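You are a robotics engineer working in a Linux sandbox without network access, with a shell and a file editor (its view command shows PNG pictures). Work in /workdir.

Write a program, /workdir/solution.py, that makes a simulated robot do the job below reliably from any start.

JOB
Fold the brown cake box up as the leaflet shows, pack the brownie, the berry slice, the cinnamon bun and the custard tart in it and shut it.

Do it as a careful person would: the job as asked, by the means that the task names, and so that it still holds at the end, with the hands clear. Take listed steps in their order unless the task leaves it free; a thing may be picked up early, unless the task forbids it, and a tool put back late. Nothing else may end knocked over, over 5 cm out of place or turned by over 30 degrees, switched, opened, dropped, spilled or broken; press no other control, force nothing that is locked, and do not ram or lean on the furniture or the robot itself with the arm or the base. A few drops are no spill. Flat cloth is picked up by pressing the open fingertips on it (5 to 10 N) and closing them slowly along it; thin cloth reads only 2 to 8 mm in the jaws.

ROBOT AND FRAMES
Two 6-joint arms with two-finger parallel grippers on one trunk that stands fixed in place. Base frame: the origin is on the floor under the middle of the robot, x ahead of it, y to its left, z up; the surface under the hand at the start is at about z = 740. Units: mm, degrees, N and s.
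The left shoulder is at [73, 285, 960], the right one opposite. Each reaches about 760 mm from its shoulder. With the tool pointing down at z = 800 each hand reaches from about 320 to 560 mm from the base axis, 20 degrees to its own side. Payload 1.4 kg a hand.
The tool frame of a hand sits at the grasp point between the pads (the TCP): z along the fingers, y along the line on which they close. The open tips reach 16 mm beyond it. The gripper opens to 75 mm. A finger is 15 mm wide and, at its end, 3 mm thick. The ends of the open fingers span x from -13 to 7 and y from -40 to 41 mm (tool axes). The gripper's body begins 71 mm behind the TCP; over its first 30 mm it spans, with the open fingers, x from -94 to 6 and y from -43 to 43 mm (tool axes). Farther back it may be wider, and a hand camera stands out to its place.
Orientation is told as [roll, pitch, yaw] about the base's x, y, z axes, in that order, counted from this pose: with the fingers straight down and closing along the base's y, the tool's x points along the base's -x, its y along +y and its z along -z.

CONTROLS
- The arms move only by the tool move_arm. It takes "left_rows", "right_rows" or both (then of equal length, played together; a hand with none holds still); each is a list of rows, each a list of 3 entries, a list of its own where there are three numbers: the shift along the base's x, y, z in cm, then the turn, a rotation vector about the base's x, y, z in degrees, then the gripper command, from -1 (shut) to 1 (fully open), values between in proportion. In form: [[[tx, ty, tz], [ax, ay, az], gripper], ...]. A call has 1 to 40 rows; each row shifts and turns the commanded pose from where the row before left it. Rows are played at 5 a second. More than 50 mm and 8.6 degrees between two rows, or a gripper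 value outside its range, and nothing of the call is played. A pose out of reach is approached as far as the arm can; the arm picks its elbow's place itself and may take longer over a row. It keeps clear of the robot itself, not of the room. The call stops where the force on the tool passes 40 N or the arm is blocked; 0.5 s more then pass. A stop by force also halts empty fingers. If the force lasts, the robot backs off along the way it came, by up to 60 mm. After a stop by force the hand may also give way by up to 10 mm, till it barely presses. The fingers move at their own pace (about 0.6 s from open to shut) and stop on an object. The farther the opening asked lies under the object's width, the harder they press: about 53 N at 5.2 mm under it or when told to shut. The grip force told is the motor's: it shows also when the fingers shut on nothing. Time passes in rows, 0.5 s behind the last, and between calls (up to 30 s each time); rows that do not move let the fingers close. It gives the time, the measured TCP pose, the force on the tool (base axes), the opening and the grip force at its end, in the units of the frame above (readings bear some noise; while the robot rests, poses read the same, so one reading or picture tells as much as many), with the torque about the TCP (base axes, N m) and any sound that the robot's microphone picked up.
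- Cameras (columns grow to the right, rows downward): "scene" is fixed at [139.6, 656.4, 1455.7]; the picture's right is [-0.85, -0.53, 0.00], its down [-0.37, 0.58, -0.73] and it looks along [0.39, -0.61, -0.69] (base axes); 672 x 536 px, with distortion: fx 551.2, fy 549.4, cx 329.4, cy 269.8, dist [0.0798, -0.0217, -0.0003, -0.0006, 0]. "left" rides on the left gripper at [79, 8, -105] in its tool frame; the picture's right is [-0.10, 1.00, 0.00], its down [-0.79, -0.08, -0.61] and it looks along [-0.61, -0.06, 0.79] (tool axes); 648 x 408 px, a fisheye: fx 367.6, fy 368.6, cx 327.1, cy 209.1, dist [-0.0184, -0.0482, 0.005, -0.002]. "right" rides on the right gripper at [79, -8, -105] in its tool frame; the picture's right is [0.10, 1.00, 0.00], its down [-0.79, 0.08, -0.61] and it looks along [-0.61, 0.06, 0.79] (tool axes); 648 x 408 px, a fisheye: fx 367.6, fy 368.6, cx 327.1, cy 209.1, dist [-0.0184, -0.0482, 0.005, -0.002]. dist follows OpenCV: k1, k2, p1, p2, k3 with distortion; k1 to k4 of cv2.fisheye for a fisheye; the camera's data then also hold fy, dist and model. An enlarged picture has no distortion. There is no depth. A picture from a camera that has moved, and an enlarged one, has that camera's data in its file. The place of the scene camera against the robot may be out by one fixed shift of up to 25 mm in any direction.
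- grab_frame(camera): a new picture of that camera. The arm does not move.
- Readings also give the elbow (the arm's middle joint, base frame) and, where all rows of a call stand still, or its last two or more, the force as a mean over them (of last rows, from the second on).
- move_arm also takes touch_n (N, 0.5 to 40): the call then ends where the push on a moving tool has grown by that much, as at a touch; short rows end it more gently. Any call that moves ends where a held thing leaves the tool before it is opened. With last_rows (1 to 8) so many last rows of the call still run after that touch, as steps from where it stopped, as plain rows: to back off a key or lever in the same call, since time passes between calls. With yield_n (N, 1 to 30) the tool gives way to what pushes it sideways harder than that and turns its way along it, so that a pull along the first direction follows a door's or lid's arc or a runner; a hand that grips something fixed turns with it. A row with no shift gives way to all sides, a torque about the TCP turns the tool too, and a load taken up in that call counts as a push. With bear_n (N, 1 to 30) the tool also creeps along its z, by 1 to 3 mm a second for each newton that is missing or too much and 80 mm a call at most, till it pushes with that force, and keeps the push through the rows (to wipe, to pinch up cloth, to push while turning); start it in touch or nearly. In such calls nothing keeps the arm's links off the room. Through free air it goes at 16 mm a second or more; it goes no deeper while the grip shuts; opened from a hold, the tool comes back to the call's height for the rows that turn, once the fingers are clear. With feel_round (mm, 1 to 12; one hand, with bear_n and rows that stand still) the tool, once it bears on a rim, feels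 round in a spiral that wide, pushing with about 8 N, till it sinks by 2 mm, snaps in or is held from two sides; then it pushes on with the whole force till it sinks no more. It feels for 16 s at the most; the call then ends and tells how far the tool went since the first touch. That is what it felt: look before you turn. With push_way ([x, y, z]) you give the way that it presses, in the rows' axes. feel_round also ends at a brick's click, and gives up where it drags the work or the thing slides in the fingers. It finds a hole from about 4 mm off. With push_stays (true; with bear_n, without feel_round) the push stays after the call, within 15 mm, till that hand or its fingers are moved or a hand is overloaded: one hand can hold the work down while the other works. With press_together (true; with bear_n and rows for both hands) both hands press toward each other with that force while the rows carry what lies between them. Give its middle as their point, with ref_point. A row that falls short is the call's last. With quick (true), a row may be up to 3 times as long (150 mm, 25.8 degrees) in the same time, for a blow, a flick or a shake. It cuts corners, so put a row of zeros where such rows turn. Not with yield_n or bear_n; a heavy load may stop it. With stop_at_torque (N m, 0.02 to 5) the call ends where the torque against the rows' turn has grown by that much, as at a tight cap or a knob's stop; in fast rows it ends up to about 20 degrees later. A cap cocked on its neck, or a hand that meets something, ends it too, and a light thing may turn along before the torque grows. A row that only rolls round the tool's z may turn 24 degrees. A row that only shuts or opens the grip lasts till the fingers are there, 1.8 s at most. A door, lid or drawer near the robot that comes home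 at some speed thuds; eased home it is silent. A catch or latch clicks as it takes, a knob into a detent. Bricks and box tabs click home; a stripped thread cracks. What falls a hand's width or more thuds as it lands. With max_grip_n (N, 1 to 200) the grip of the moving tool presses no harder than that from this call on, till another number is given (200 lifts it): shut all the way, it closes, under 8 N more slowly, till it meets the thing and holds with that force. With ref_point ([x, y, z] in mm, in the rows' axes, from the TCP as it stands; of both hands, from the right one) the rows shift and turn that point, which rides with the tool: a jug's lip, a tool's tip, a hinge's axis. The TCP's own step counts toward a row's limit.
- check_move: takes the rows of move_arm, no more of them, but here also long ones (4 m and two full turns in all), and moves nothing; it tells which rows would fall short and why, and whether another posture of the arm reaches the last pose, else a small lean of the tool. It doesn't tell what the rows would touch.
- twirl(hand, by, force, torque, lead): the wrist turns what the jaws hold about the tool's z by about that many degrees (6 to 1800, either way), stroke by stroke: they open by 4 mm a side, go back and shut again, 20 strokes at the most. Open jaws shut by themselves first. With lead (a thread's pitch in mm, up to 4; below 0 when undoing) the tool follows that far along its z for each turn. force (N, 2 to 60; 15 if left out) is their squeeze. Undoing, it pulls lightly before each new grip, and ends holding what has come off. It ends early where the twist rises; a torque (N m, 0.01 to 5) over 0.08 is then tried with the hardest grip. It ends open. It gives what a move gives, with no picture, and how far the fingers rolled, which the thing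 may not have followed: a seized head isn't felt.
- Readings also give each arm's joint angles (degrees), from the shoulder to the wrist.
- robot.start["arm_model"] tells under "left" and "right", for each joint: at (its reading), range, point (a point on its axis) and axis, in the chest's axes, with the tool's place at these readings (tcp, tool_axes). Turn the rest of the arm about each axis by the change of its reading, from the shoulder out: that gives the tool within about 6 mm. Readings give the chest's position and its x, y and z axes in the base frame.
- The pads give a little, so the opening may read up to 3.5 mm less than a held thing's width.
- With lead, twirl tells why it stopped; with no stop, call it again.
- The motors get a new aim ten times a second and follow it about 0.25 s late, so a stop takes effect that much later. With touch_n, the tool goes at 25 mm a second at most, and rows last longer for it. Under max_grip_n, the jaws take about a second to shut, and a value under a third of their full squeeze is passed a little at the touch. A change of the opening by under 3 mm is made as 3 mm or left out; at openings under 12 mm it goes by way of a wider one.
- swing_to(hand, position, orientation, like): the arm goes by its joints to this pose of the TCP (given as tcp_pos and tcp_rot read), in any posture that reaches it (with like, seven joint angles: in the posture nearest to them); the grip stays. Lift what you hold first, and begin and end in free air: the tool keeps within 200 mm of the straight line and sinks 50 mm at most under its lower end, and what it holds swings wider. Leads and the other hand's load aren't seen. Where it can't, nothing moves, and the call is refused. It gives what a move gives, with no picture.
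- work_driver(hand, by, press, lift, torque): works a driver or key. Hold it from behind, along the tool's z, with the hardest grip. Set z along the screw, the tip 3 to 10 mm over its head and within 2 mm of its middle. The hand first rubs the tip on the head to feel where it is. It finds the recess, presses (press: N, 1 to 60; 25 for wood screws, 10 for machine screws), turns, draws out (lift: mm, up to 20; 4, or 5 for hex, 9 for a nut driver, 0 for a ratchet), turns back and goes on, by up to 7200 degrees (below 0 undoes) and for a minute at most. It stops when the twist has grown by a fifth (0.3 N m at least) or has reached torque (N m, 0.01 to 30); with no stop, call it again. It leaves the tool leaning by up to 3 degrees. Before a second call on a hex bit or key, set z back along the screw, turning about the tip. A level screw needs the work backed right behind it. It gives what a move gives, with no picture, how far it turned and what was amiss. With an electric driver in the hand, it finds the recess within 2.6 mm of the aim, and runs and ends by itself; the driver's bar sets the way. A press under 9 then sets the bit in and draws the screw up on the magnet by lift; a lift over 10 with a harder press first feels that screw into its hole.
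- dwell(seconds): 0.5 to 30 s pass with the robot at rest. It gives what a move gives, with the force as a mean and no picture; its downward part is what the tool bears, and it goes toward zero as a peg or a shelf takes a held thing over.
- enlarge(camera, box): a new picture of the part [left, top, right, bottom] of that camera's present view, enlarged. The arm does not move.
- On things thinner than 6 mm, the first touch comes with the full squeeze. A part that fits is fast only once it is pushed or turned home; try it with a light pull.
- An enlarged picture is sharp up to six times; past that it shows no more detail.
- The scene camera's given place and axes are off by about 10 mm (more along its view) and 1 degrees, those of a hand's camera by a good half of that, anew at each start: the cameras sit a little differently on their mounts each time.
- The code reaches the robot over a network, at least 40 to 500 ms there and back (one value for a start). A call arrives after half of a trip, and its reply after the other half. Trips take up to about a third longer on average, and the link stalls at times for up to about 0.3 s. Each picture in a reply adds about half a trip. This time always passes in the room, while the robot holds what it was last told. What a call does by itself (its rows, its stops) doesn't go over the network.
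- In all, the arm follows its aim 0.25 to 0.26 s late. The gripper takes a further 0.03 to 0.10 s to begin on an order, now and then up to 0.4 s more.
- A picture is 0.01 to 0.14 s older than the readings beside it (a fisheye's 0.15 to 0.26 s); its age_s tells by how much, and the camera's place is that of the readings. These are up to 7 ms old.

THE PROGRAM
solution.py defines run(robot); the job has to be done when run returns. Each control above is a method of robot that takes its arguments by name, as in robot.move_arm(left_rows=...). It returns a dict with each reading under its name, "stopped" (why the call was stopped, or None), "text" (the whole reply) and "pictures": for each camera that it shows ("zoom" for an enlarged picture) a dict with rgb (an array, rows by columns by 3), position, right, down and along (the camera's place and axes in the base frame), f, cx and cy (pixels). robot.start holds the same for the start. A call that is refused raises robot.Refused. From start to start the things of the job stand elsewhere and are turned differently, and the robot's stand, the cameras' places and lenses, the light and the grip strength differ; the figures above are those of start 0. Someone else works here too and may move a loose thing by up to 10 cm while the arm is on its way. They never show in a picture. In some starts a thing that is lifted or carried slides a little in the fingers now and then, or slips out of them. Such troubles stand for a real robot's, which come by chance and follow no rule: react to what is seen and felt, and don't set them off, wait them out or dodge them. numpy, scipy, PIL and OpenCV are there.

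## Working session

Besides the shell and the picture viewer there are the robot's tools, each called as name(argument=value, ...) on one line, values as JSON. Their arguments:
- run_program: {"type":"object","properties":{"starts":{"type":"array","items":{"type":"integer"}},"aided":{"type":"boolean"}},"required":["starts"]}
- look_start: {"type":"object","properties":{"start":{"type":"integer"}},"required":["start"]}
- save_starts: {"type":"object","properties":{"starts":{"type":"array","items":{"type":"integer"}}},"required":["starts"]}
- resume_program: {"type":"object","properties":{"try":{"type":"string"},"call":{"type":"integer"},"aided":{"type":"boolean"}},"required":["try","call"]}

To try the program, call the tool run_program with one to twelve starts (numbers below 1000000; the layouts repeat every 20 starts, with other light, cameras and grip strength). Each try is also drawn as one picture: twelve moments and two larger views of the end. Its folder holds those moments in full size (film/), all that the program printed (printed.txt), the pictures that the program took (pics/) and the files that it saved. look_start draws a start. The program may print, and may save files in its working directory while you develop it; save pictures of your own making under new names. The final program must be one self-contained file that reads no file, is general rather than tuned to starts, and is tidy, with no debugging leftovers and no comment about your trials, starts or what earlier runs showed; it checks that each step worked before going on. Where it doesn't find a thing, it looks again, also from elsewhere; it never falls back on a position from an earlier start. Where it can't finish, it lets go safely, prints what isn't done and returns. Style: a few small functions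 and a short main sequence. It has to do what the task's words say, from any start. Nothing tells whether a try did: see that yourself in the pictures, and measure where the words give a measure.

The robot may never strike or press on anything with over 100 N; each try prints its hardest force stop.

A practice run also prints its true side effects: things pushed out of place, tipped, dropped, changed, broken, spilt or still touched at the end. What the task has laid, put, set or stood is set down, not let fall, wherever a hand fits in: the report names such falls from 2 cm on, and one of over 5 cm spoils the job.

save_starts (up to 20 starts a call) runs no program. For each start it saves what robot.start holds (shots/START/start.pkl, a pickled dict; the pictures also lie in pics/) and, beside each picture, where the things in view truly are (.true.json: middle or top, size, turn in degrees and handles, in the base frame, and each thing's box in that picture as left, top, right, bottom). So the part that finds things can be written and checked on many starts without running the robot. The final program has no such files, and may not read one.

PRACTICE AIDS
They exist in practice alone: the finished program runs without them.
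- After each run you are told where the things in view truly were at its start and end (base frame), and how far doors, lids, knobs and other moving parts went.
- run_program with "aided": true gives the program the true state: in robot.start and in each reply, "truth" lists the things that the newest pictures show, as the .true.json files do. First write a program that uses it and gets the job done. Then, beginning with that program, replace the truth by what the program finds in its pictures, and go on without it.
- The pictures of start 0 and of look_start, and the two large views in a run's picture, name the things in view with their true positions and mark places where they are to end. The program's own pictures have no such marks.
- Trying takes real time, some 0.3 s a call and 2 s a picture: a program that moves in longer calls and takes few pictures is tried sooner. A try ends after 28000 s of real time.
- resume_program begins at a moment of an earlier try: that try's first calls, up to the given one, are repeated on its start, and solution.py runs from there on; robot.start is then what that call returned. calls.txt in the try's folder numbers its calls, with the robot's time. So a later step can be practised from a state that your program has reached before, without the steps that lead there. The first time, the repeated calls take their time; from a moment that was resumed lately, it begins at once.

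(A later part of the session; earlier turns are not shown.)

```bash
cd /workdir; ls runs | tail -12; wc -l d3/*.py; cat runs/085_start42/trace.txt | cut -c1-220 | tail -120
```

```text
083_start51
083_start54
083_start57
084_start42
085_start42
085_start43
085_start44
085_start46
085_start51
085_start54
085_start57
085_start59
    96 d3/arm.py
   139 d3/belief.py
   113 d3/blank.py
   164 d3/cakes.py
    92 d3/carry.py
    90 d3/close.py
   236 d3/core.py
   112 d3/dbg.py
    15 d3/e1.py
    19 d3/e2.py
    40 d3/e3.py
    91 d3/eye.py
    76 d3/flaps.py
   100 d3/front.py
   109 d3/geo.py
   110 d3/lid.py
    49 d3/off.py
   134 d3/rig.py
    50 d3/shut.py
    86 d3/sides.py
   131 d3/survey.py
  2052 total
     side+=19/22 
  bite 22: 49 63 71
     side+=31/34 
  bite 34: 57 69 74 76 76 76 76
     side+=42/42 
  bite 43: 72 86 98 109 116 120 125
     side+=67/67 
  room 17 (0, 1)
  rolled 147 w5.2 [  2.   1. -23.]
     side+=82/82 ear+-=-11/-11 ear++=-11/-11 
  rolled 149 w3.7 [  2.  -1. -25.]
     side+=86/86 ear+-=-15/-15 ear++=-14/-15 
  rolled 149 w3.7 [  2.   1. -24.]
     
  room 21 (0, -1, 20)
  bite -0: 27 41 48
     side-=22/20 
  bite 21: 46 60 67
     side-=31/31 
  bite 32: 53 58 58 65 65 66 67
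     side-=35/36 
  place room 25 [375. 190.   0.]
  room 50 (0, 1, 25, -1)
     
  room 23 (-35, -1, 20)
  bite 37: 67 80 94 105 111 117
     side-=60/60 
  bite 61: 87 101 113 120 124 129
     side-=72/71 
== mark b call 221 402s T[390 185 742 1.0 side-=71 ear+-=-15 side+=88 ear++=-16]
  room 32 (166, 12, 0, -20, -1)
  rolled 163 w2.2 [  1.   3. -18.]
     ear-+=84/85 
  rolled 167 w1.9 [-0. -0. -9.]
     ear-+=90/90 
  rolled 164 w2.2 [  1.  -3. -12.]
     ear--=86/86 
  room 37 (166, 12, 0, 0, 1)
  rolled 161 w2.2 [ -1.   2. -13.]
     ear++=84/84 
  rolled 160 w2.2 [  0.  -0. -12.]
     ear++=87/89 
  place room 24 [395. 215.  -8.]
  room 36 (0, 1, 25, -1)
     
  room 19 (166, 12, 0, 0, 1)
  rolled 162 w2.2 [-2.  0. -9.]
     ear+-=87/85 
== mark c call 296 590s T[407 210 742 -10.0 ear--=86 side-=69 ear-+=90 ear+-=85 ear++=88]
  place room 26 [370. 170.   5.]
  room 22 (0, -1, -35, 1)
     front=17/17 
  room 25 (50, 25, 1) (15, -1, 15)
  67/6/5 89/6/5 91/20/12 91/54/12 91/81/11 90/97/16 90/98/44 90/98/59
  closed w8.9 90 73 108 89 89.5
  ! 671 ['heard: click, click']
     front=90/90 rim=82/81 inner=98/98 side-=89/90 ear--=90/90 
== mark d call 358 684s T[388 160 742 6.0 ear--=90 side-=90 inner=98 rim=81 front=90 ear+-=90]
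  room 14 (40, 0, -1)
  place room 12 [390. 130.   5.]
  room 44 (0, 1, 20)
  lifted -0 103
     lid=40/41 
  lifted 90 27
     back=40/90 lid=51/52 
== mark e call 390 758s T[386 122 741 5.0 back=90 lid=52]
  place room 8 [430. 120.  16.]
  room 8 (135, 30, 0, 15, -1)
  rolled 130 w2.2 [-3.  0. -0.]
     tuck=-1/-9 wing-=47/67 ?wing- 
  room 33 (135, 12, 0, 0, -1)
  rolled 134 w2.2 [4. 1. 1.]
     tuck=-7/-9 wing-=73/72 
  room 27 (-25, 1)
  squeezed 172 w5.2
     back=36/37 wing-=97/96 
  place room 12 [375. 140.  30.]
  room 36 (135, 12, 0, 0, -1)
  rolled 134 w2.2 [0. 1. 1.]
     back=39/34 lid=45/47 wing+=67/69 
  room 23 (0, -1)
  squeezed 172 w4.1
     lid=48/51 wing+=104/97 
  place room 12 [400. 170.   0.]
  room 36 (28, 40, -1)
  rolled 118 w2.2 [ 4. -2. -3.]
     back=18/34 lid=45/46 tuck=59/60 wing-=93/96 wing+=99/97 
== mark f call 472 998s T[403 170 741 -1.0 back=34 wing-=96 lid=46 wing+=97 tuck=60]
  place room 7 [410.  80. -25.]
Another try to pack a cake: a cake is not found.
  ! 1030 ['right hand out of reach: row 7 (row 7: joint 4 at its end (1 is at the shoulder); short by 6.0 mm and 0.0 degrees)']
Another try to pack a cake: a cake is not found.
  ! 1048 ['right hand out of reach: row 7 (row 7: joint 4 at its end (1 is at the shoulder); short by 9.0 mm and 0.0 degrees)']
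Another try to pack a cake: a cake is not found.
  ! 1067 ['right hand out of reach: row 7 (row 7: joint 4 at its end (1 is at the shoulder); short by 9.0 mm and 1.0 degrees)']
Another try to pack a cake: a cake is not found.
  ! 1085 ['right hand out of reach: row 7 (row 7: joint 4 at its end (1 is at the shoulder); short by 7.0 mm and 0.0 degrees)']
Another try to pack a cake: a cake is not found.
  ! 1104 ['right hand out of reach: row 7 (row 7: joint 4 at its end (1 is at the shoulder); short by 8.0 mm and 0.0 degrees)']
  room 16 (25, 330)
  custard tart off [-3.4  1.7] (25, 330) above
  grip [ 277. -115.   21.] w18.1/2 F [ -0.   3. -11.] T[413 86 741 -25.0 back=14]
Another try to pack a cake: the custard tart is not in the hand.
  room 14 (30, 270)
  berry slice off [-0.5  0.5] (30, 270) 
  grip [ 289. -209.   21.] w51.1/3 F [ 1. -0. -0.] T[413 86 741 -25.0 ]
  put [-35.  41.  14.] w51.1/2 F [ 1.  1. -2.] T[413 86 741 -25.0 ]
Another try to pack a cake: a cake is not found.
  ! 1232 ['right hand out of reach: row 7 (row 7: joint 4 at its end (1 is at the shoulder); short by 12.0 mm and 0.0 degrees)']
Another try to pack a cake: a cake is not found.
  ! 1250 ['right hand out of reach: row 7 (row 7: joint 4 at its end (1 is at the shoulder); short by 15.0 mm and 0.0 degrees)']
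Another try to pack a cake: a cake is not found.
  ! 1269 ['right hand out of reach: row 7 (row 7: joint 4 at its end (1 is at the shoulder); short by 8.0 mm and 0.0 degrees)']
  room 15 (30, 300)
  custard tart off [0.3 4.7] (30, 300) above
  grip [ 293. -118.   26.] w0.0/39 F [-2. -1. -3.] T[413 86 741 -25.0 ]
Another try to pack a cake: the custard tart is not in the hand.
Another try to pack a cake: a cake is not found.
  ! 1344 ['right hand out of reach: row 7 (row 7: joint 4 at its end (1 is at the shoulder); short by 14.0 mm and 0.0 degrees)']
CRASH Trouble('could not pack the cakes') [('pack_cakes', 1677)] T[413 86 741 -25.0 ]
```

```bash
cd /workdir; cat d3/cakes.py
```

```text
# ---------------------------------------------------------------- the cakes

CAKES = {'brownie': (52, 52), 'berry slice': (58, 46), 'cinnamon bun': (54,), 'custard tart': (54,)}
TINTS = np.array([(-2.1, 2.6), (-3.2, 1.1), (-0.1, 4.6), (2.8, 6), (0, 0), (0, 2.4)])  # hue and strength: the cakes, grey, card
SLOTS = np.array([(-35, 36), (35, 36), (-35, -32), (35, -32)])
LEANS = (25, 30, 20, 35, 40, 44, 10, 0)
FOOT, CARRIED, GENTLY = TABLE + 7, TABLE + 63, 3


def find_cakes(view):
    """For each cake in a picture the frame under it, with x along its longer side, and the line of sight to it."""
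    colours = np.log(top_view([view], GRID + 24 * Z))
    green, blue = (colours[..., 0] - colours[..., i] for i in (1, 2))
    tints = np.nan_to_num(np.dstack([(0.36 * blue - green) / 0.07, blue / 0.2]))
    labels = np.linalg.norm(tints[:, :, None] - TINTS, axis=3).argmin(2)
    pastry, cakes = np.isin(labels, (2, 3)), {}
    yellow = cv2.blur((labels == 3).astype(float), (13, 13)) > 0.15
    for name, mask, where in zip(CAKES, (labels == 0, labels == 1, pastry, pastry), (1, 1, ~yellow, yellow)):
        share = cv2.blur(mask.astype(float), (13, 13)) * where
        off = np.linalg.norm(GRID - GRID[np.unravel_index(share.argmax(), share.shape)], axis=2)
        if share.max() > 0.65 and np.isfinite(blue[off < 28]).all():
            top = off < 38 if mask is pastry else (off < 50) & (colours[..., 0] > np.median(colours[off < 15, 0]) - 0.45)
            frame, half = frame_round(GRID[patches(grown(grown(top & mask, 1), -2))[0]])
            if np.abs(np.sort(2 * half + 9) - sorted(CAKES[name])).max() < 13:
                frame = at_height(frame, FOOT) @ pose(R=rot(Z, 90 * (half[1] > half[0])))
                cakes[name] = frame, unit((above(frame, 20) - view[1])[:3, 3])
    noted_cakes([view], labels, {k: c[0] for k, c in cakes.items()})  # DEBUG
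    return cakes


def overlook_tracks(middle, box, angles):
    """Looks down past the fingertips at a point of the table."""
    out = unit([middle[0] - 60, middle[1] + 300, 0])
    for tilt, far, turn in product((0, 12, 24), (350, 300), (-90, 90, -60, 60, -30, 30, 0)):
        way = unit(np.tan(np.radians(tilt)) * out - Z)
        eye = tool_pose([*middle, TABLE + 25] - far * way, way, rot(Z, turn) @ -out)
        yield (tilt, far, turn), [[(eye @ pose(TIP, rot(Y, 26)) @ pose([-79, 0, 105]), 75)]]


def seek_cakes(rig):
    """Looks into the box and at the slate, and then round about, till it has seen all four cakes."""
    box, slate, found, rig.cakes = rig.belief.box()[:2, 3], rig.slate[:2, 3], [], {}
    for middle in (box, slate, (box + slate) / 2, box - [40, 30], *(slate + way for way in ([0, -110], [110, 0], [-110, 0], [0, 110])), box + [60, -120]):
        tracks = partial(overlook_tracks, middle)
        room, key, _ = roomiest(choices(rig, 'right', tracks), other_arm(rig, 'right'))
        if room > 6:
            go_to(rig, 'right', tracks, key)
            rig.look('right', spans=(0, 130) if middle is box else (0,))
            found += find_cakes(rig.view).items()
            rig.cakes = {name: frame for name, (frame, sight) in sorted(found, key=lambda cake: -cake[1][1][2]) if sight[2] < -0.7}
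        if len(rig.cakes) == len(CAKES) and (middle is not box or not loose_cakes(rig)):
            rig.food = cake_solids(rig, CAKES)
            return
    raise Trouble('a cake is not found')


def cake_solids(rig, names):
    return [block([-27, -27, 0], [27, 27, 27], rig.cakes[name]) for name in names]


def slot_offsets(rig, name):
    """How far a cake lies from each of the four places in the box."""
    return np.abs(apply(inv(rig.belief.box()), rig.cakes[name][:3, 3])[:2] - SLOTS).max(1)


def loose_cakes(rig):
    return [name for name in CAKES if slot_offsets(rig, name).min() > 13]


def cake_grasp(lean):
    return back(tool_pose(16 * Z, rot(Y, -lean) @ -Z, -X), -8)


def slot_frame(box, slot):
    return box @ pose([*slot, CARD + 2], rot(Z, 90))


def at_height(T, z):
    return above(T, z - T[2, 3])


def put_tracks(slot, leans, box, angles):
    for lean in leans:
        put = slot_frame(box, slot)
        yield lean, [[(T @ cake_grasp(lean), 0) for T in (at_height(put, CARRIED), put)]]


def packing_room(rig, box):
    return min(room_for(rig, 'right', [partial(put_tracks, slot, (25, 30) if slot[1] > 0 else (40,))], (), box) for slot in SLOTS)


def pack_tracks(name, cake, slot, box, angles):
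    """Takes a cake, carries it level and low, and sets it down at that place in the box."""
    size, put = CAKES[name], slot_frame(box, slot)
    for lean, turn in product(LEANS, (0, 180, 90, 270) if len(size) > 1 else range(0, 360, 30)):
        take, grasp = cake @ pose(R=rot(Z, turn)), cake_grasp(lean)
        way = [(T @ grasp, 0) for T in between(at_height(take, CARRIED), at_height(put, CARRIED), 9)]
        yield (lean, turn), ([(above(back(take @ grasp, 60), 25), 75), (above(take, 35) @ grasp, 75), (take @ grasp, 75)], way, [(put @ grasp, 0)])


def reach_cake(rig, name, tracks, key):
    """Comes to a cake, with a last look on the way or, where glare hides it, from above. Gives the rest of the track."""
    cake = rig.cakes[name]
    go_to(rig, 'right', partial(tracks, cake), key)
    pic, camera = rig.picture('right')
    seen, sight = find_cakes((pic, camera(rig.belief.mean))).get(name, (None, Z))
    if seen is None:
        seek_cakes(rig)
        go_to(rig, 'right', partial(tracks, cake), key)
        seen = rig.cakes[name]
    shift = (seen - cake)[:3, 3]
    print('  %s off' % name, shift[:2] @ (cake[:3, :3] @ rot(Z, key[1]))[:2, :2], key, 'above' * (sight is Z))  # DEBUG
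    shift = (shift - shift @ sight * sight) * [1, 1, 0]
    if np.linalg.norm(shift) > 12:
        raise Trouble(f'the {name} is not where it was')
    come, *rest = dict(tracks(pose(shift) @ cake, rig.belief.box(), rig.belief.angles()))[key]
    follow(rig, 'right', come[1:2], step=15)
    rig.settle('right', come[1][0], 1.2)
    follow(rig, 'right', come[2:], step=8)
    rig.settle('right', come[2][0], 1.5)
    return rest


def pack_cake(rig):
    """Packs the loose cake that is easiest to bring to the next free place."""
    loose, plans = loose_cakes(rig), []
    for name in [name for name in loose if slot_offsets(rig, name).min() < 45] or loose:
        free = np.all([slot_offsets(rig, other) > 54 for other in CAKES if other != name], axis=0)
        rig.food = cake_solids(rig, set(loose) - {name})
        for slot in SLOTS[free][:1]:
            room, key, _ = roomiest(choices(rig, 'right', partial(pack_tracks, name, rig.cakes[name], slot)), other_arm(rig, 'right'), 15)
            plans.append((room, name, key, slot))
    name, key, slot = needs_room(max(plans, key=lambda plan: plan[0], default=[-np.inf]))
    way, down = reach_cake(rig, name, lambda cake, *state: pack_tracks(name, cake, slot, *state), key)
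    rig.grip('right', 0, max_grip_n=GENTLY, wait=14)
    tell(rig, 'right', 'grip')  # DEBUG
    for part, pace in ((way[:1], 10), (way[1:], 25), (down, 8)):
        if rig.width('right') < 30:
            raise Trouble(f'the {name} is not in the hand')
        if part is down:
            rig.settle('right', way[-1][0], 1.2)
        follow(rig, 'right', part, step=pace, turn=5)
    rig.settle('right', down[0][0], 1.5)
    tell(rig, 'right', 'put')  # DEBUG
    opening = rig.width('right') + 13
    rig.grip('right', opening, wait=5)
    follow(rig, 'right', [(way[-1][0], opening)], step=10)


def pack_cakes(rig):
    shift_box(rig, (370, 80, -25), partial(packing_room, rig))
    for _ in range(12):
        try:
            seek_cakes(rig)
            if not loose_cakes(rig):
                in_box(); print('    seen:', *[apply(inv(rig.belief.box()), c[:3, 3])[:2].round() for c in rig.cakes.values()])  # DEBUG
                return
            pack_cake(rig)
        except Trouble as trouble:
            print(f'Another try to pack a cake: {trouble}.')
            withdraw(rig, 'right')
    raise Trouble('could not pack the cakes')
```

```bash
cd /workdir; cat d3/core.py d3/rig.py
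```

```text
# ---------------------------------------------------------------- planning
# A track is a list of parts, a part a list of (pose, opening); the first part brings the hand to the card.
# A step offers its tracks as tracks(box, angles), each under a key.

ELBOW_ROOM = 35
PARK = {hand: ik(hand, pose([250, 560 * s, 960], rot(Z, 50 * s) @ DOWN)) for hand, s in SIDE.items()}


def tool_pose(tips, way, camera):
    """The tool with the middle of its fingertips at a point, pointing this way, its camera toward that side."""
    z = unit(way)
    x = unit(camera - np.dot(camera, z) * z)
    return pose(np.asarray(tips, float) - 16 * z, np.column_stack([x, np.cross(z, x), z]))


def back(T, by):
    return T @ pose(-by * Z)


def above(T, by):
    return pose(by * Z) @ T


def cards(box, angles, but=()):
    """The panels that stand off the table, as solids."""
    return [SHAPES[name][0] @ inv(box @ T) for name, T in folded(angles).items() if name not in but and apply(T, SHAPES[name][1])[:, 2].max() > 9]


def other_arm(rig, hand):
    """Balls on the other arm, where it holds something or else where it is parked."""
    hand = OTHER[hand]
    return balls(hand, rig.joints(hand) if hand in rig.busy else PARK[hand], rig.width(hand))


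def spare(rig, b, card):
    """The room round an arm's balls, in mm; a mm from the card counts as 3."""
    palm = b[:-11][b[:-11, 3] > 12]
    return min(clearance(b[:-3], BODY + rig.leaflet + rig.food), 3 * clearance(b, card), gap(palm, b[-3:]), (palm[:, 2] - palm[:, 3]).min() - TABLE + 10)


def choices(rig, hand, tracks, moving=(), box=None, angles=None):
    """(room, key, balls on the arm's way) for each track that the hand could take; a degree left to a joint counts as 3 mm."""
    box, angles = rig.belief.box() if box is None else box, angles or rig.belief.angles()
    whole, still = cards(box, angles), cards(box, angles, moving)
    for key, track in tracks(box, angles):
        stops = [(ik(hand, T), width, still if i else whole) for i, part in enumerate(track) for T, width in part[:-1:max(1, len(part) // 4)] + part[-1:]]
        least = min(min(3 * margin(q), 2 * (q[2] - 30)) for q, _, _ in stops)
        if least > 0:
            way = [balls(hand, q, width) for q, width, _ in stops]
            yield min(least, *(spare(rig, b, stop[2]) for b, stop in zip(way, stops))), key, np.vstack(way)


def first_best(plans, enough):
    """Of plans that begin with their room, the first with enough, or else that with the most."""
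    best = (-np.inf, None, None)
    for plan in plans:
        best = max(best, plan, key=lambda plan: plan[0])
        if best[0] >= enough:
            break
    return best


def roomiest(options, arm, enough=30):
    return first_best(((min(least, gap(way, arm) - ELBOW_ROOM), key, way) for least, key, way in options), enough)


def roomiest_pair(lefts, rights, enough=25):
    """(room, the left hand's key, the right one's) for two hands that work at once."""
    lefts, rights = (sorted(options, key=lambda option: -min(option[0], enough)) for options in (lefts, rights))
    best = (-np.inf, None, None)
    for left, right in product(lefts, rights):
        if min(left[0], right[0], enough) > best[0]:
            best = max(best, (min(left[0], right[0], gap(left[2], right[2]) - ELBOW_ROOM), left[1], right[1]), key=lambda plan: plan[0])
    return best


def standing_room(rig, box, angles):
    """The room that the box would have on the table at this place."""
    P = apply(box, edge_points(folded(angles), slice(None, None, 3))[0])
    walls = apply(box, [[-87, -45, 0], [-87, 45, 0], [0, 91, 0]])[:, 0].min() - rig.table_edge
    return min(clearance(np.c_[P, np.zeros(len(P))], BODY + rig.leaflet + rig.food), walls + 25)


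def best_place(rig, usual, work, enough=25, turn=8):
    """A place for the box near the usual (x, y, yaw), with room for it and, by work(box), for the hands."""
    offsets = np.array(list(product(range(-3, 4), range(-3, 4), range(-3, 4) if turn else [0])))
    best, now, angles = (-np.inf, None), rig.belief.box(), rig.belief.angles()
    for offset in offsets[np.argsort((offsets**2).sum(1), kind='stable')]:
        x, y, yaw = usual + offset * [20, 25, turn]
        box = pose([x, y, now[2, 3]], rot(Z, yaw))
        least = min(standing_room(rig, B, angles) + more for B, more in zip(between(now, box, 3)[1:], (15, 0)))
        if least > best[0]:
            best = max(best, (min(least, work(box)), box), key=lambda b: b[0])
        if best[0] > enough - 1.5 * (offset**2).sum():
            break
    print('  place room %.0f' % best[0], untwist(best[1])[[0, 1, 5]])  # DEBUG
    return best[1]


# ---------------------------------------------------------------- moving

def follow(rig, hand, part, force=None, **options):
    if not rig.play({hand: [(rig.aim(hand, T, force), width) for T, width in part]}, **options):
        raise Trouble(f'the {hand} hand ran into something')


def joint_path(corners):
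    """Joint angles a row apart, from the first of these to the last."""
    return [q for a, b in zip(corners, corners[1:]) if np.abs(b - a).max() > 0.01
            for q in np.linspace(a, b, int(np.abs((b - a) / [4.5, 4.5, 5, 7, 7, 7]).max()) + 2)[1:]]


def travel(rig, hand, goal, width):
    """Swings the arm to these joint angles, raised as far as it takes to clear what is in the way."""
    start, card, arm = rig.joints(hand), cards(rig.belief.box(), rig.belief.angles()), balls(OTHER[hand], rig.joints(OTHER[hand]), 75)

    def raised(first, second, bend):
        up = np.array([0, -1, bend, 1 - bend, 0, 0])
        return joint_path([start, *np.clip([start + first * up, goal + second * up], LOW + 3, HIGH - 3), goal])

    def cost(path):
        return sum(max(0, 70 - min(spare(rig, b, card), gap(b, arm) - ELBOW_ROOM))**2 for b in (balls(hand, q, 75) for q in path)) + 300 * len(path)

    if np.abs(goal - start).max() > 1:
        path = min((raised(a, b, bend) for a in (0, 12, 28) for b in (0, 12, 28) for bend in (0, 0.6)), key=cost)
        if not rig.play({hand: [(fk(hand, q), width) for q in path]}, step=48, turn=8.4, max_grip_n=200):
            raise Trouble(f'the {hand} arm ran into something')
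        rig.command[hand] = rig.reading(hand)


def park(rig, hand):
    if hand not in rig.busy and np.abs(rig.joints(hand) - PARK[hand]).max() > 6:
        travel(rig, hand, PARK[hand], 75)


def choose(rig, hand, tracks, moving=()):
    return needs_room(roomiest(choices(rig, hand, tracks, moving), other_arm(rig, hand)))[0]


def needs_room(plan):
    said('  room %.0f' % plan[0], *[p for p in plan[1:] if isinstance(p, tuple)])  # DEBUG
    if plan[0] < -10:
        raise Trouble('there is no room to work')
    return plan[1:]


def go_to(rig, hand, tracks, key):
    park(rig, OTHER[hand])
    start, width = dict(tracks(rig.belief.box(), rig.belief.angles()))[key][0][0]
    travel(rig, hand, rig.joints_for(hand, start), width)


def approach(rig, hand, tracks, key):
    """Goes to the start of a track and looks there. Gives the track as the box is then seen."""
    belief, before = rig.belief, rig.belief.box()
    go_to(rig, hand, tracks, key)
    if not rig.look(hand):
        raise Trouble(f'the {hand} hand does not see the box')
    if np.linalg.norm(untwist(inv(before) @ belief.box()) * [1, 1, 1, 0, 0, 2]) > 35:
        raise Trouble('the box has been moved')
    return dict(tracks(belief.box(), belief.angles()))[key]


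def press(rig, hand, T, force, at=TIP, deepest=15):
    """Builds up this push, a mostly downward one, at that point of the tool, over the pose T and not far under it."""
    for _ in range(8):
        pressed, height = -rig.push(hand)[2], (rig.tool(hand) - T)[2, 3]
        if pressed > -force[2] - 4 or height < -deepest:
            break
        rig.go(hand, above(T, height), force=force * min(1, (pressed + 10) / -force[2]), at=at, step=8)


def withdraw(rig, hand):
    """Eases off, opens the hand and draws it up and away."""
    T, opening = rig.reading(hand), min(75, rig.width(hand) + 27)
    if np.abs(rig.joints(hand) - PARK[hand]).max() > 6:
        rig.play({hand: [(T, rig.opening[hand]), *[(T, opening)] * 3, (above(back(T, 50), 35), opening)]}, step=15, max_grip_n=200)
    rig.busy.discard(hand)


def between(A, B, count):
    """Poses from A to B, both lying flat."""
    turn = untwist(B @ inv(A))[5]
    return [pose(A[:3, 3] + f * (B - A)[:3, 3], rot(Z, f * turn) @ A[:3, :3]) for f in np.linspace(0, 1, count)]


class Stance:
    """A hand's way of working at a crease. In the crease's frame x points outward, away from the floor of the box.
    The fingers close along x, the camera lies toward c * y, and the hand leans toward the camera.
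    Pad 1 is the outer one, pad -1 the inner one, 0 their middle."""

    def __init__(self, rig, hand, box, crease, offset, c, lean):
        _, at, axis, _ = PANELS[crease]
        self.rig, self.hand, self.crease, self.c, self.lean = rig, hand, crease, c, lean
        self.frame = box @ pose(np.array([*at, 0]) + offset * np.abs(axis), np.column_stack([np.cross(Z, axis), -axis, Z]))

    def corner(self, pad, width):
        return np.array([np.interp(self.lean, [-5, 5], [-5, 6.5]), self.c * pad * width / 2, 16])

    def pose(self, x, z, width=0, tilt=0, pad=-1):
        """The tool's pose with that pad's tip at (x, z), the hand tilted inward."""
        R = rot(Y, -tilt) @ rot(X, -self.c * self.lean) @ np.column_stack([self.c * Y, self.c * X, -Z])
        return self.frame @ pose([x, 0, z] - R @ self.corner(pad, width), R)

    def part(self, keys):
        return [(self.pose(*key), key[2]) for key in keys]

    def stop(self, x, z, width=0, tilt=0, pad=-1, force=(0, 0), opening=None):
        aim = self.rig.aim(self.hand, self.pose(x, z, width, tilt, pad), self.frame[:3, [0, 2]] @ force, self.corner(pad, width))
        return aim, width if opening is None else opening

    def go(self, *stops, **options):
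        if not self.rig.play({self.hand: stops}, **options):
            raise Trouble(f'the {self.hand} hand ran into something')

    def width(self):
        return self.rig.width(self.hand)

    def tip(self, pad=-1, more=0):
        return apply(inv(self.frame) @ self.rig.tool(self.hand), self.corner(pad, self.width() + more))[[0, 2]]

    def tilt(self):
        return np.degrees(np.arcsin(self.c * self.rig.tool(self.hand)[2, 1]))

    def push(self):
        return self.rig.push(self.hand) @ self.frame[:3, [0, 2]]


def stances(rig, hand, crease, offsets, leans, parts):
    """The tracks that these parts, lists of (x, z, width, tilt), give in each stance."""
    def tracks(box, angles):
        for key in ((offset, c, lean) for lean in leans for offset in offsets for c in (-1, 1)):
            yield key, [Stance(rig, hand, box, crease, *key).part(keys) for keys in parts]
    return tracks


# ---------------------------------------------------------------- the robot

TIP = np.array([0, 0, 16.0])


class Trouble(Exception):
    """A step did not work."""


class Rig:
    """The robot, moved by where its hands truly are."""

    def __init__(self, robot):
        self.robot, self.last, self.belief = robot, robot.start, Belief()
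        self.command = {hand: self.reading(hand) for hand in SIDE}
        self.opening = {hand: 75.0 for hand in SIDE}
        self.told = {hand: inv(self.reading(hand)) @ camera_pose(robot.start['pictures'][hand]) for hand in SIDE}
        self.mount, self.looked_from = {}, dict(self.command)
        self.leaflet, self.food, self.cakes, self.table_edge, self.slate, self.view = [], [], {}, 0, None, None
        self.busy, self.clicks, self.grip_key, self.grasp = set(), 0, None, None

    def reading(self, hand):
        return pose(self.last[hand + '_tcp_pos'], Rotation.from_euler('xyz', self.last[hand + '_tcp_rot'], degrees=True).as_matrix() @ DOWN)

    def joints(self, hand):
        return np.delete(np.array(self.last[hand + '_joint angles'], float), 2)

    def width(self, hand):
        return min(75.0, self.last[hand + '_width'])

    def tool(self, hand):
        """Where the tool truly is."""
        return self.reading(hand) @ twist(self.belief.error(hand, self.joints(hand)) @ self.belief.mean)

    def joints_for(self, hand, T):
        q = ik(hand, T)
        for _ in range(2):
            if np.isnan(q[0]):
                raise Trouble(f'the {hand} hand cannot reach {T[:3, 3].round()}')
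            q = ik(hand, T @ inv(twist(self.belief.error(hand, q) @ self.belief.mean)))
        if np.isnan(q[0]):
            raise Trouble(f'the {hand} hand cannot reach {T[:3, 3].round()}')
        return q

    def aim(self, hand, T, force=None, at=TIP):
        """The pose to command so that the soft arm comes to T, pushing with that force at that point of the tool."""
        q = self.joints_for(hand, T)
        return fk(hand, q if force is None else q + torques(hand, q, force, at) / STIFFNESS)

    def steps(self, hand, way, step, turn):
        """Divides a list of (commanded pose, opening) into rows' worth."""
        steps, last = [], self.command[hand]
        for T, opening in way:
            shift, spin = T[:3, 3] - last[:3, 3], untwist(T @ inv(last))[3:]
            n = int(max(np.linalg.norm(shift) / step, np.linalg.norm(spin) / turn)) + 1
            steps += [(pose(last[:3, 3] + shift * i / n, twist(np.r_[0, 0, 0, spin * i / n])[:3, :3] @ last[:3, :3]), opening) for i in range(1, n + 1)]
            last = T
        return steps

    def row(self, hand, T, opening):
        shift, spin = T[:3, 3] - self.command[hand][:3, 3], untwist(T @ inv(self.command[hand]))[3:]
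        self.command[hand], self.opening[hand] = T, opening
        return [(shift / 10).tolist(), spin.tolist(), float(np.clip(opening / 37.5 - 1, -1, 1))]

    def play(self, ways, step=40, turn=8, wait=0, **options):
        """Moves one hand or both along their ways; false if that was stopped."""
        while ways:
            steps = {hand: self.steps(hand, way, step, turn) for hand, way in ways.items()}
            count = max(map(len, steps.values())) + wait
            steps = {hand: s + s[-1:] * (count - len(s)) for hand, s in steps.items()}
            self.last = self.robot.move_arm(**{hand + '_rows': [self.row(hand, *s) for s in steps[hand][:40]] for hand in steps}, **options)
            note(self, ways)  # DEBUG
            self.clicks += self.last['text'].count('click')
            played, stopped = 40, self.last['stopped']
            if stopped:
                self.command.update({hand: self.reading(hand) for hand in ways})
                if 'left the tool' not in str(stopped):
                    return False
                played = int(re.search(r'stopped in row (\d+)', self.last['text'])[1]) - 1
            ways, wait = {hand: s[played:] for hand, s in steps.items() if s[played:]}, 0
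        return True

    def go(self, hand, T, opening=None, force=None, at=TIP, **options):
        return self.play({hand: [(self.aim(hand, T, force, at), self.opening[hand] if opening is None else opening)]}, **options)

    def grip(self, hand, opening, **options):
        return self.play({hand: [(self.command[hand], opening)]}, **options)

    def settle(self, hand, T, within=0.8):
        """Takes up what the joints' friction leaves of a move through free air."""
        for _ in range(4):
            if np.linalg.norm(apply(self.tool(hand), TIP) - apply(T, TIP)) < within:
                break
            q = ik(hand, self.command[hand]) + self.joints_for(hand, T) - ik(hand, self.reading(hand))
            if np.isnan(q[0]) or not self.play({hand: [(fk(hand, q), self.opening[hand])]}):
                break

    def push(self, hand):
        return -np.array(self.last[hand + '_ft_force'])

    def picture(self, hand):
        """A new picture, and the function that gives its camera's true pose from the belief's mean."""
        self.last = {**self.last, **self.robot.grab_frame(camera=hand)}
        pic, other = prepare(self.last['pictures'][hand]), OTHER[hand]
        if hand not in self.mount:
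            self.mount[hand] = camera_in_hand(pic, self.told[hand], self.width(hand))
        read, error = camera_pose(pic) @ inv(self.told[hand]), self.belief.error(hand, self.joints(hand))
        keep = 0.9 * np.exp(-np.linalg.norm(untwist(inv(self.looked_from[hand]) @ read) / [150, 150, 150, 40, 40, 40]))
        self.belief.loosen((hand, 'slack'), SLACK * np.sqrt(1 - keep**2), keep)
        self.looked_from[hand] = read

        def camera(mean):
            return read @ twist(error @ mean) @ self.mount[hand]

        body = np.vstack([balls(other, self.joints(other), self.width(other)), CHEST])
        body[:, :3] = apply(inv(camera(self.belief.mean)), body[:, :3])
        hide_robot(pic, self.mount[hand], self.width(hand), body)
        return pic, camera

    def look(self, hand, shifted=3.0, spans=(0, 130)):
        """Brings the belief up to date with a picture of the box, which may have shifted. False if it is not found."""
        pic, camera = self.picture(hand)
        self.belief.loosen('box', np.array([1, 1, 0, 0, 0, 0.4]) * shifted)
        for span in spans:
            belief = deepcopy(self.belief)
            found = belief.update(pic, camera, span)
            noted(self, hand, pic, camera, belief, span)  # DEBUG
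            if found:
                self.belief.mean, self.belief.cov = belief.mean, belief.cov
                break
        self.view = pic, camera(self.belief.mean)
        return found
```

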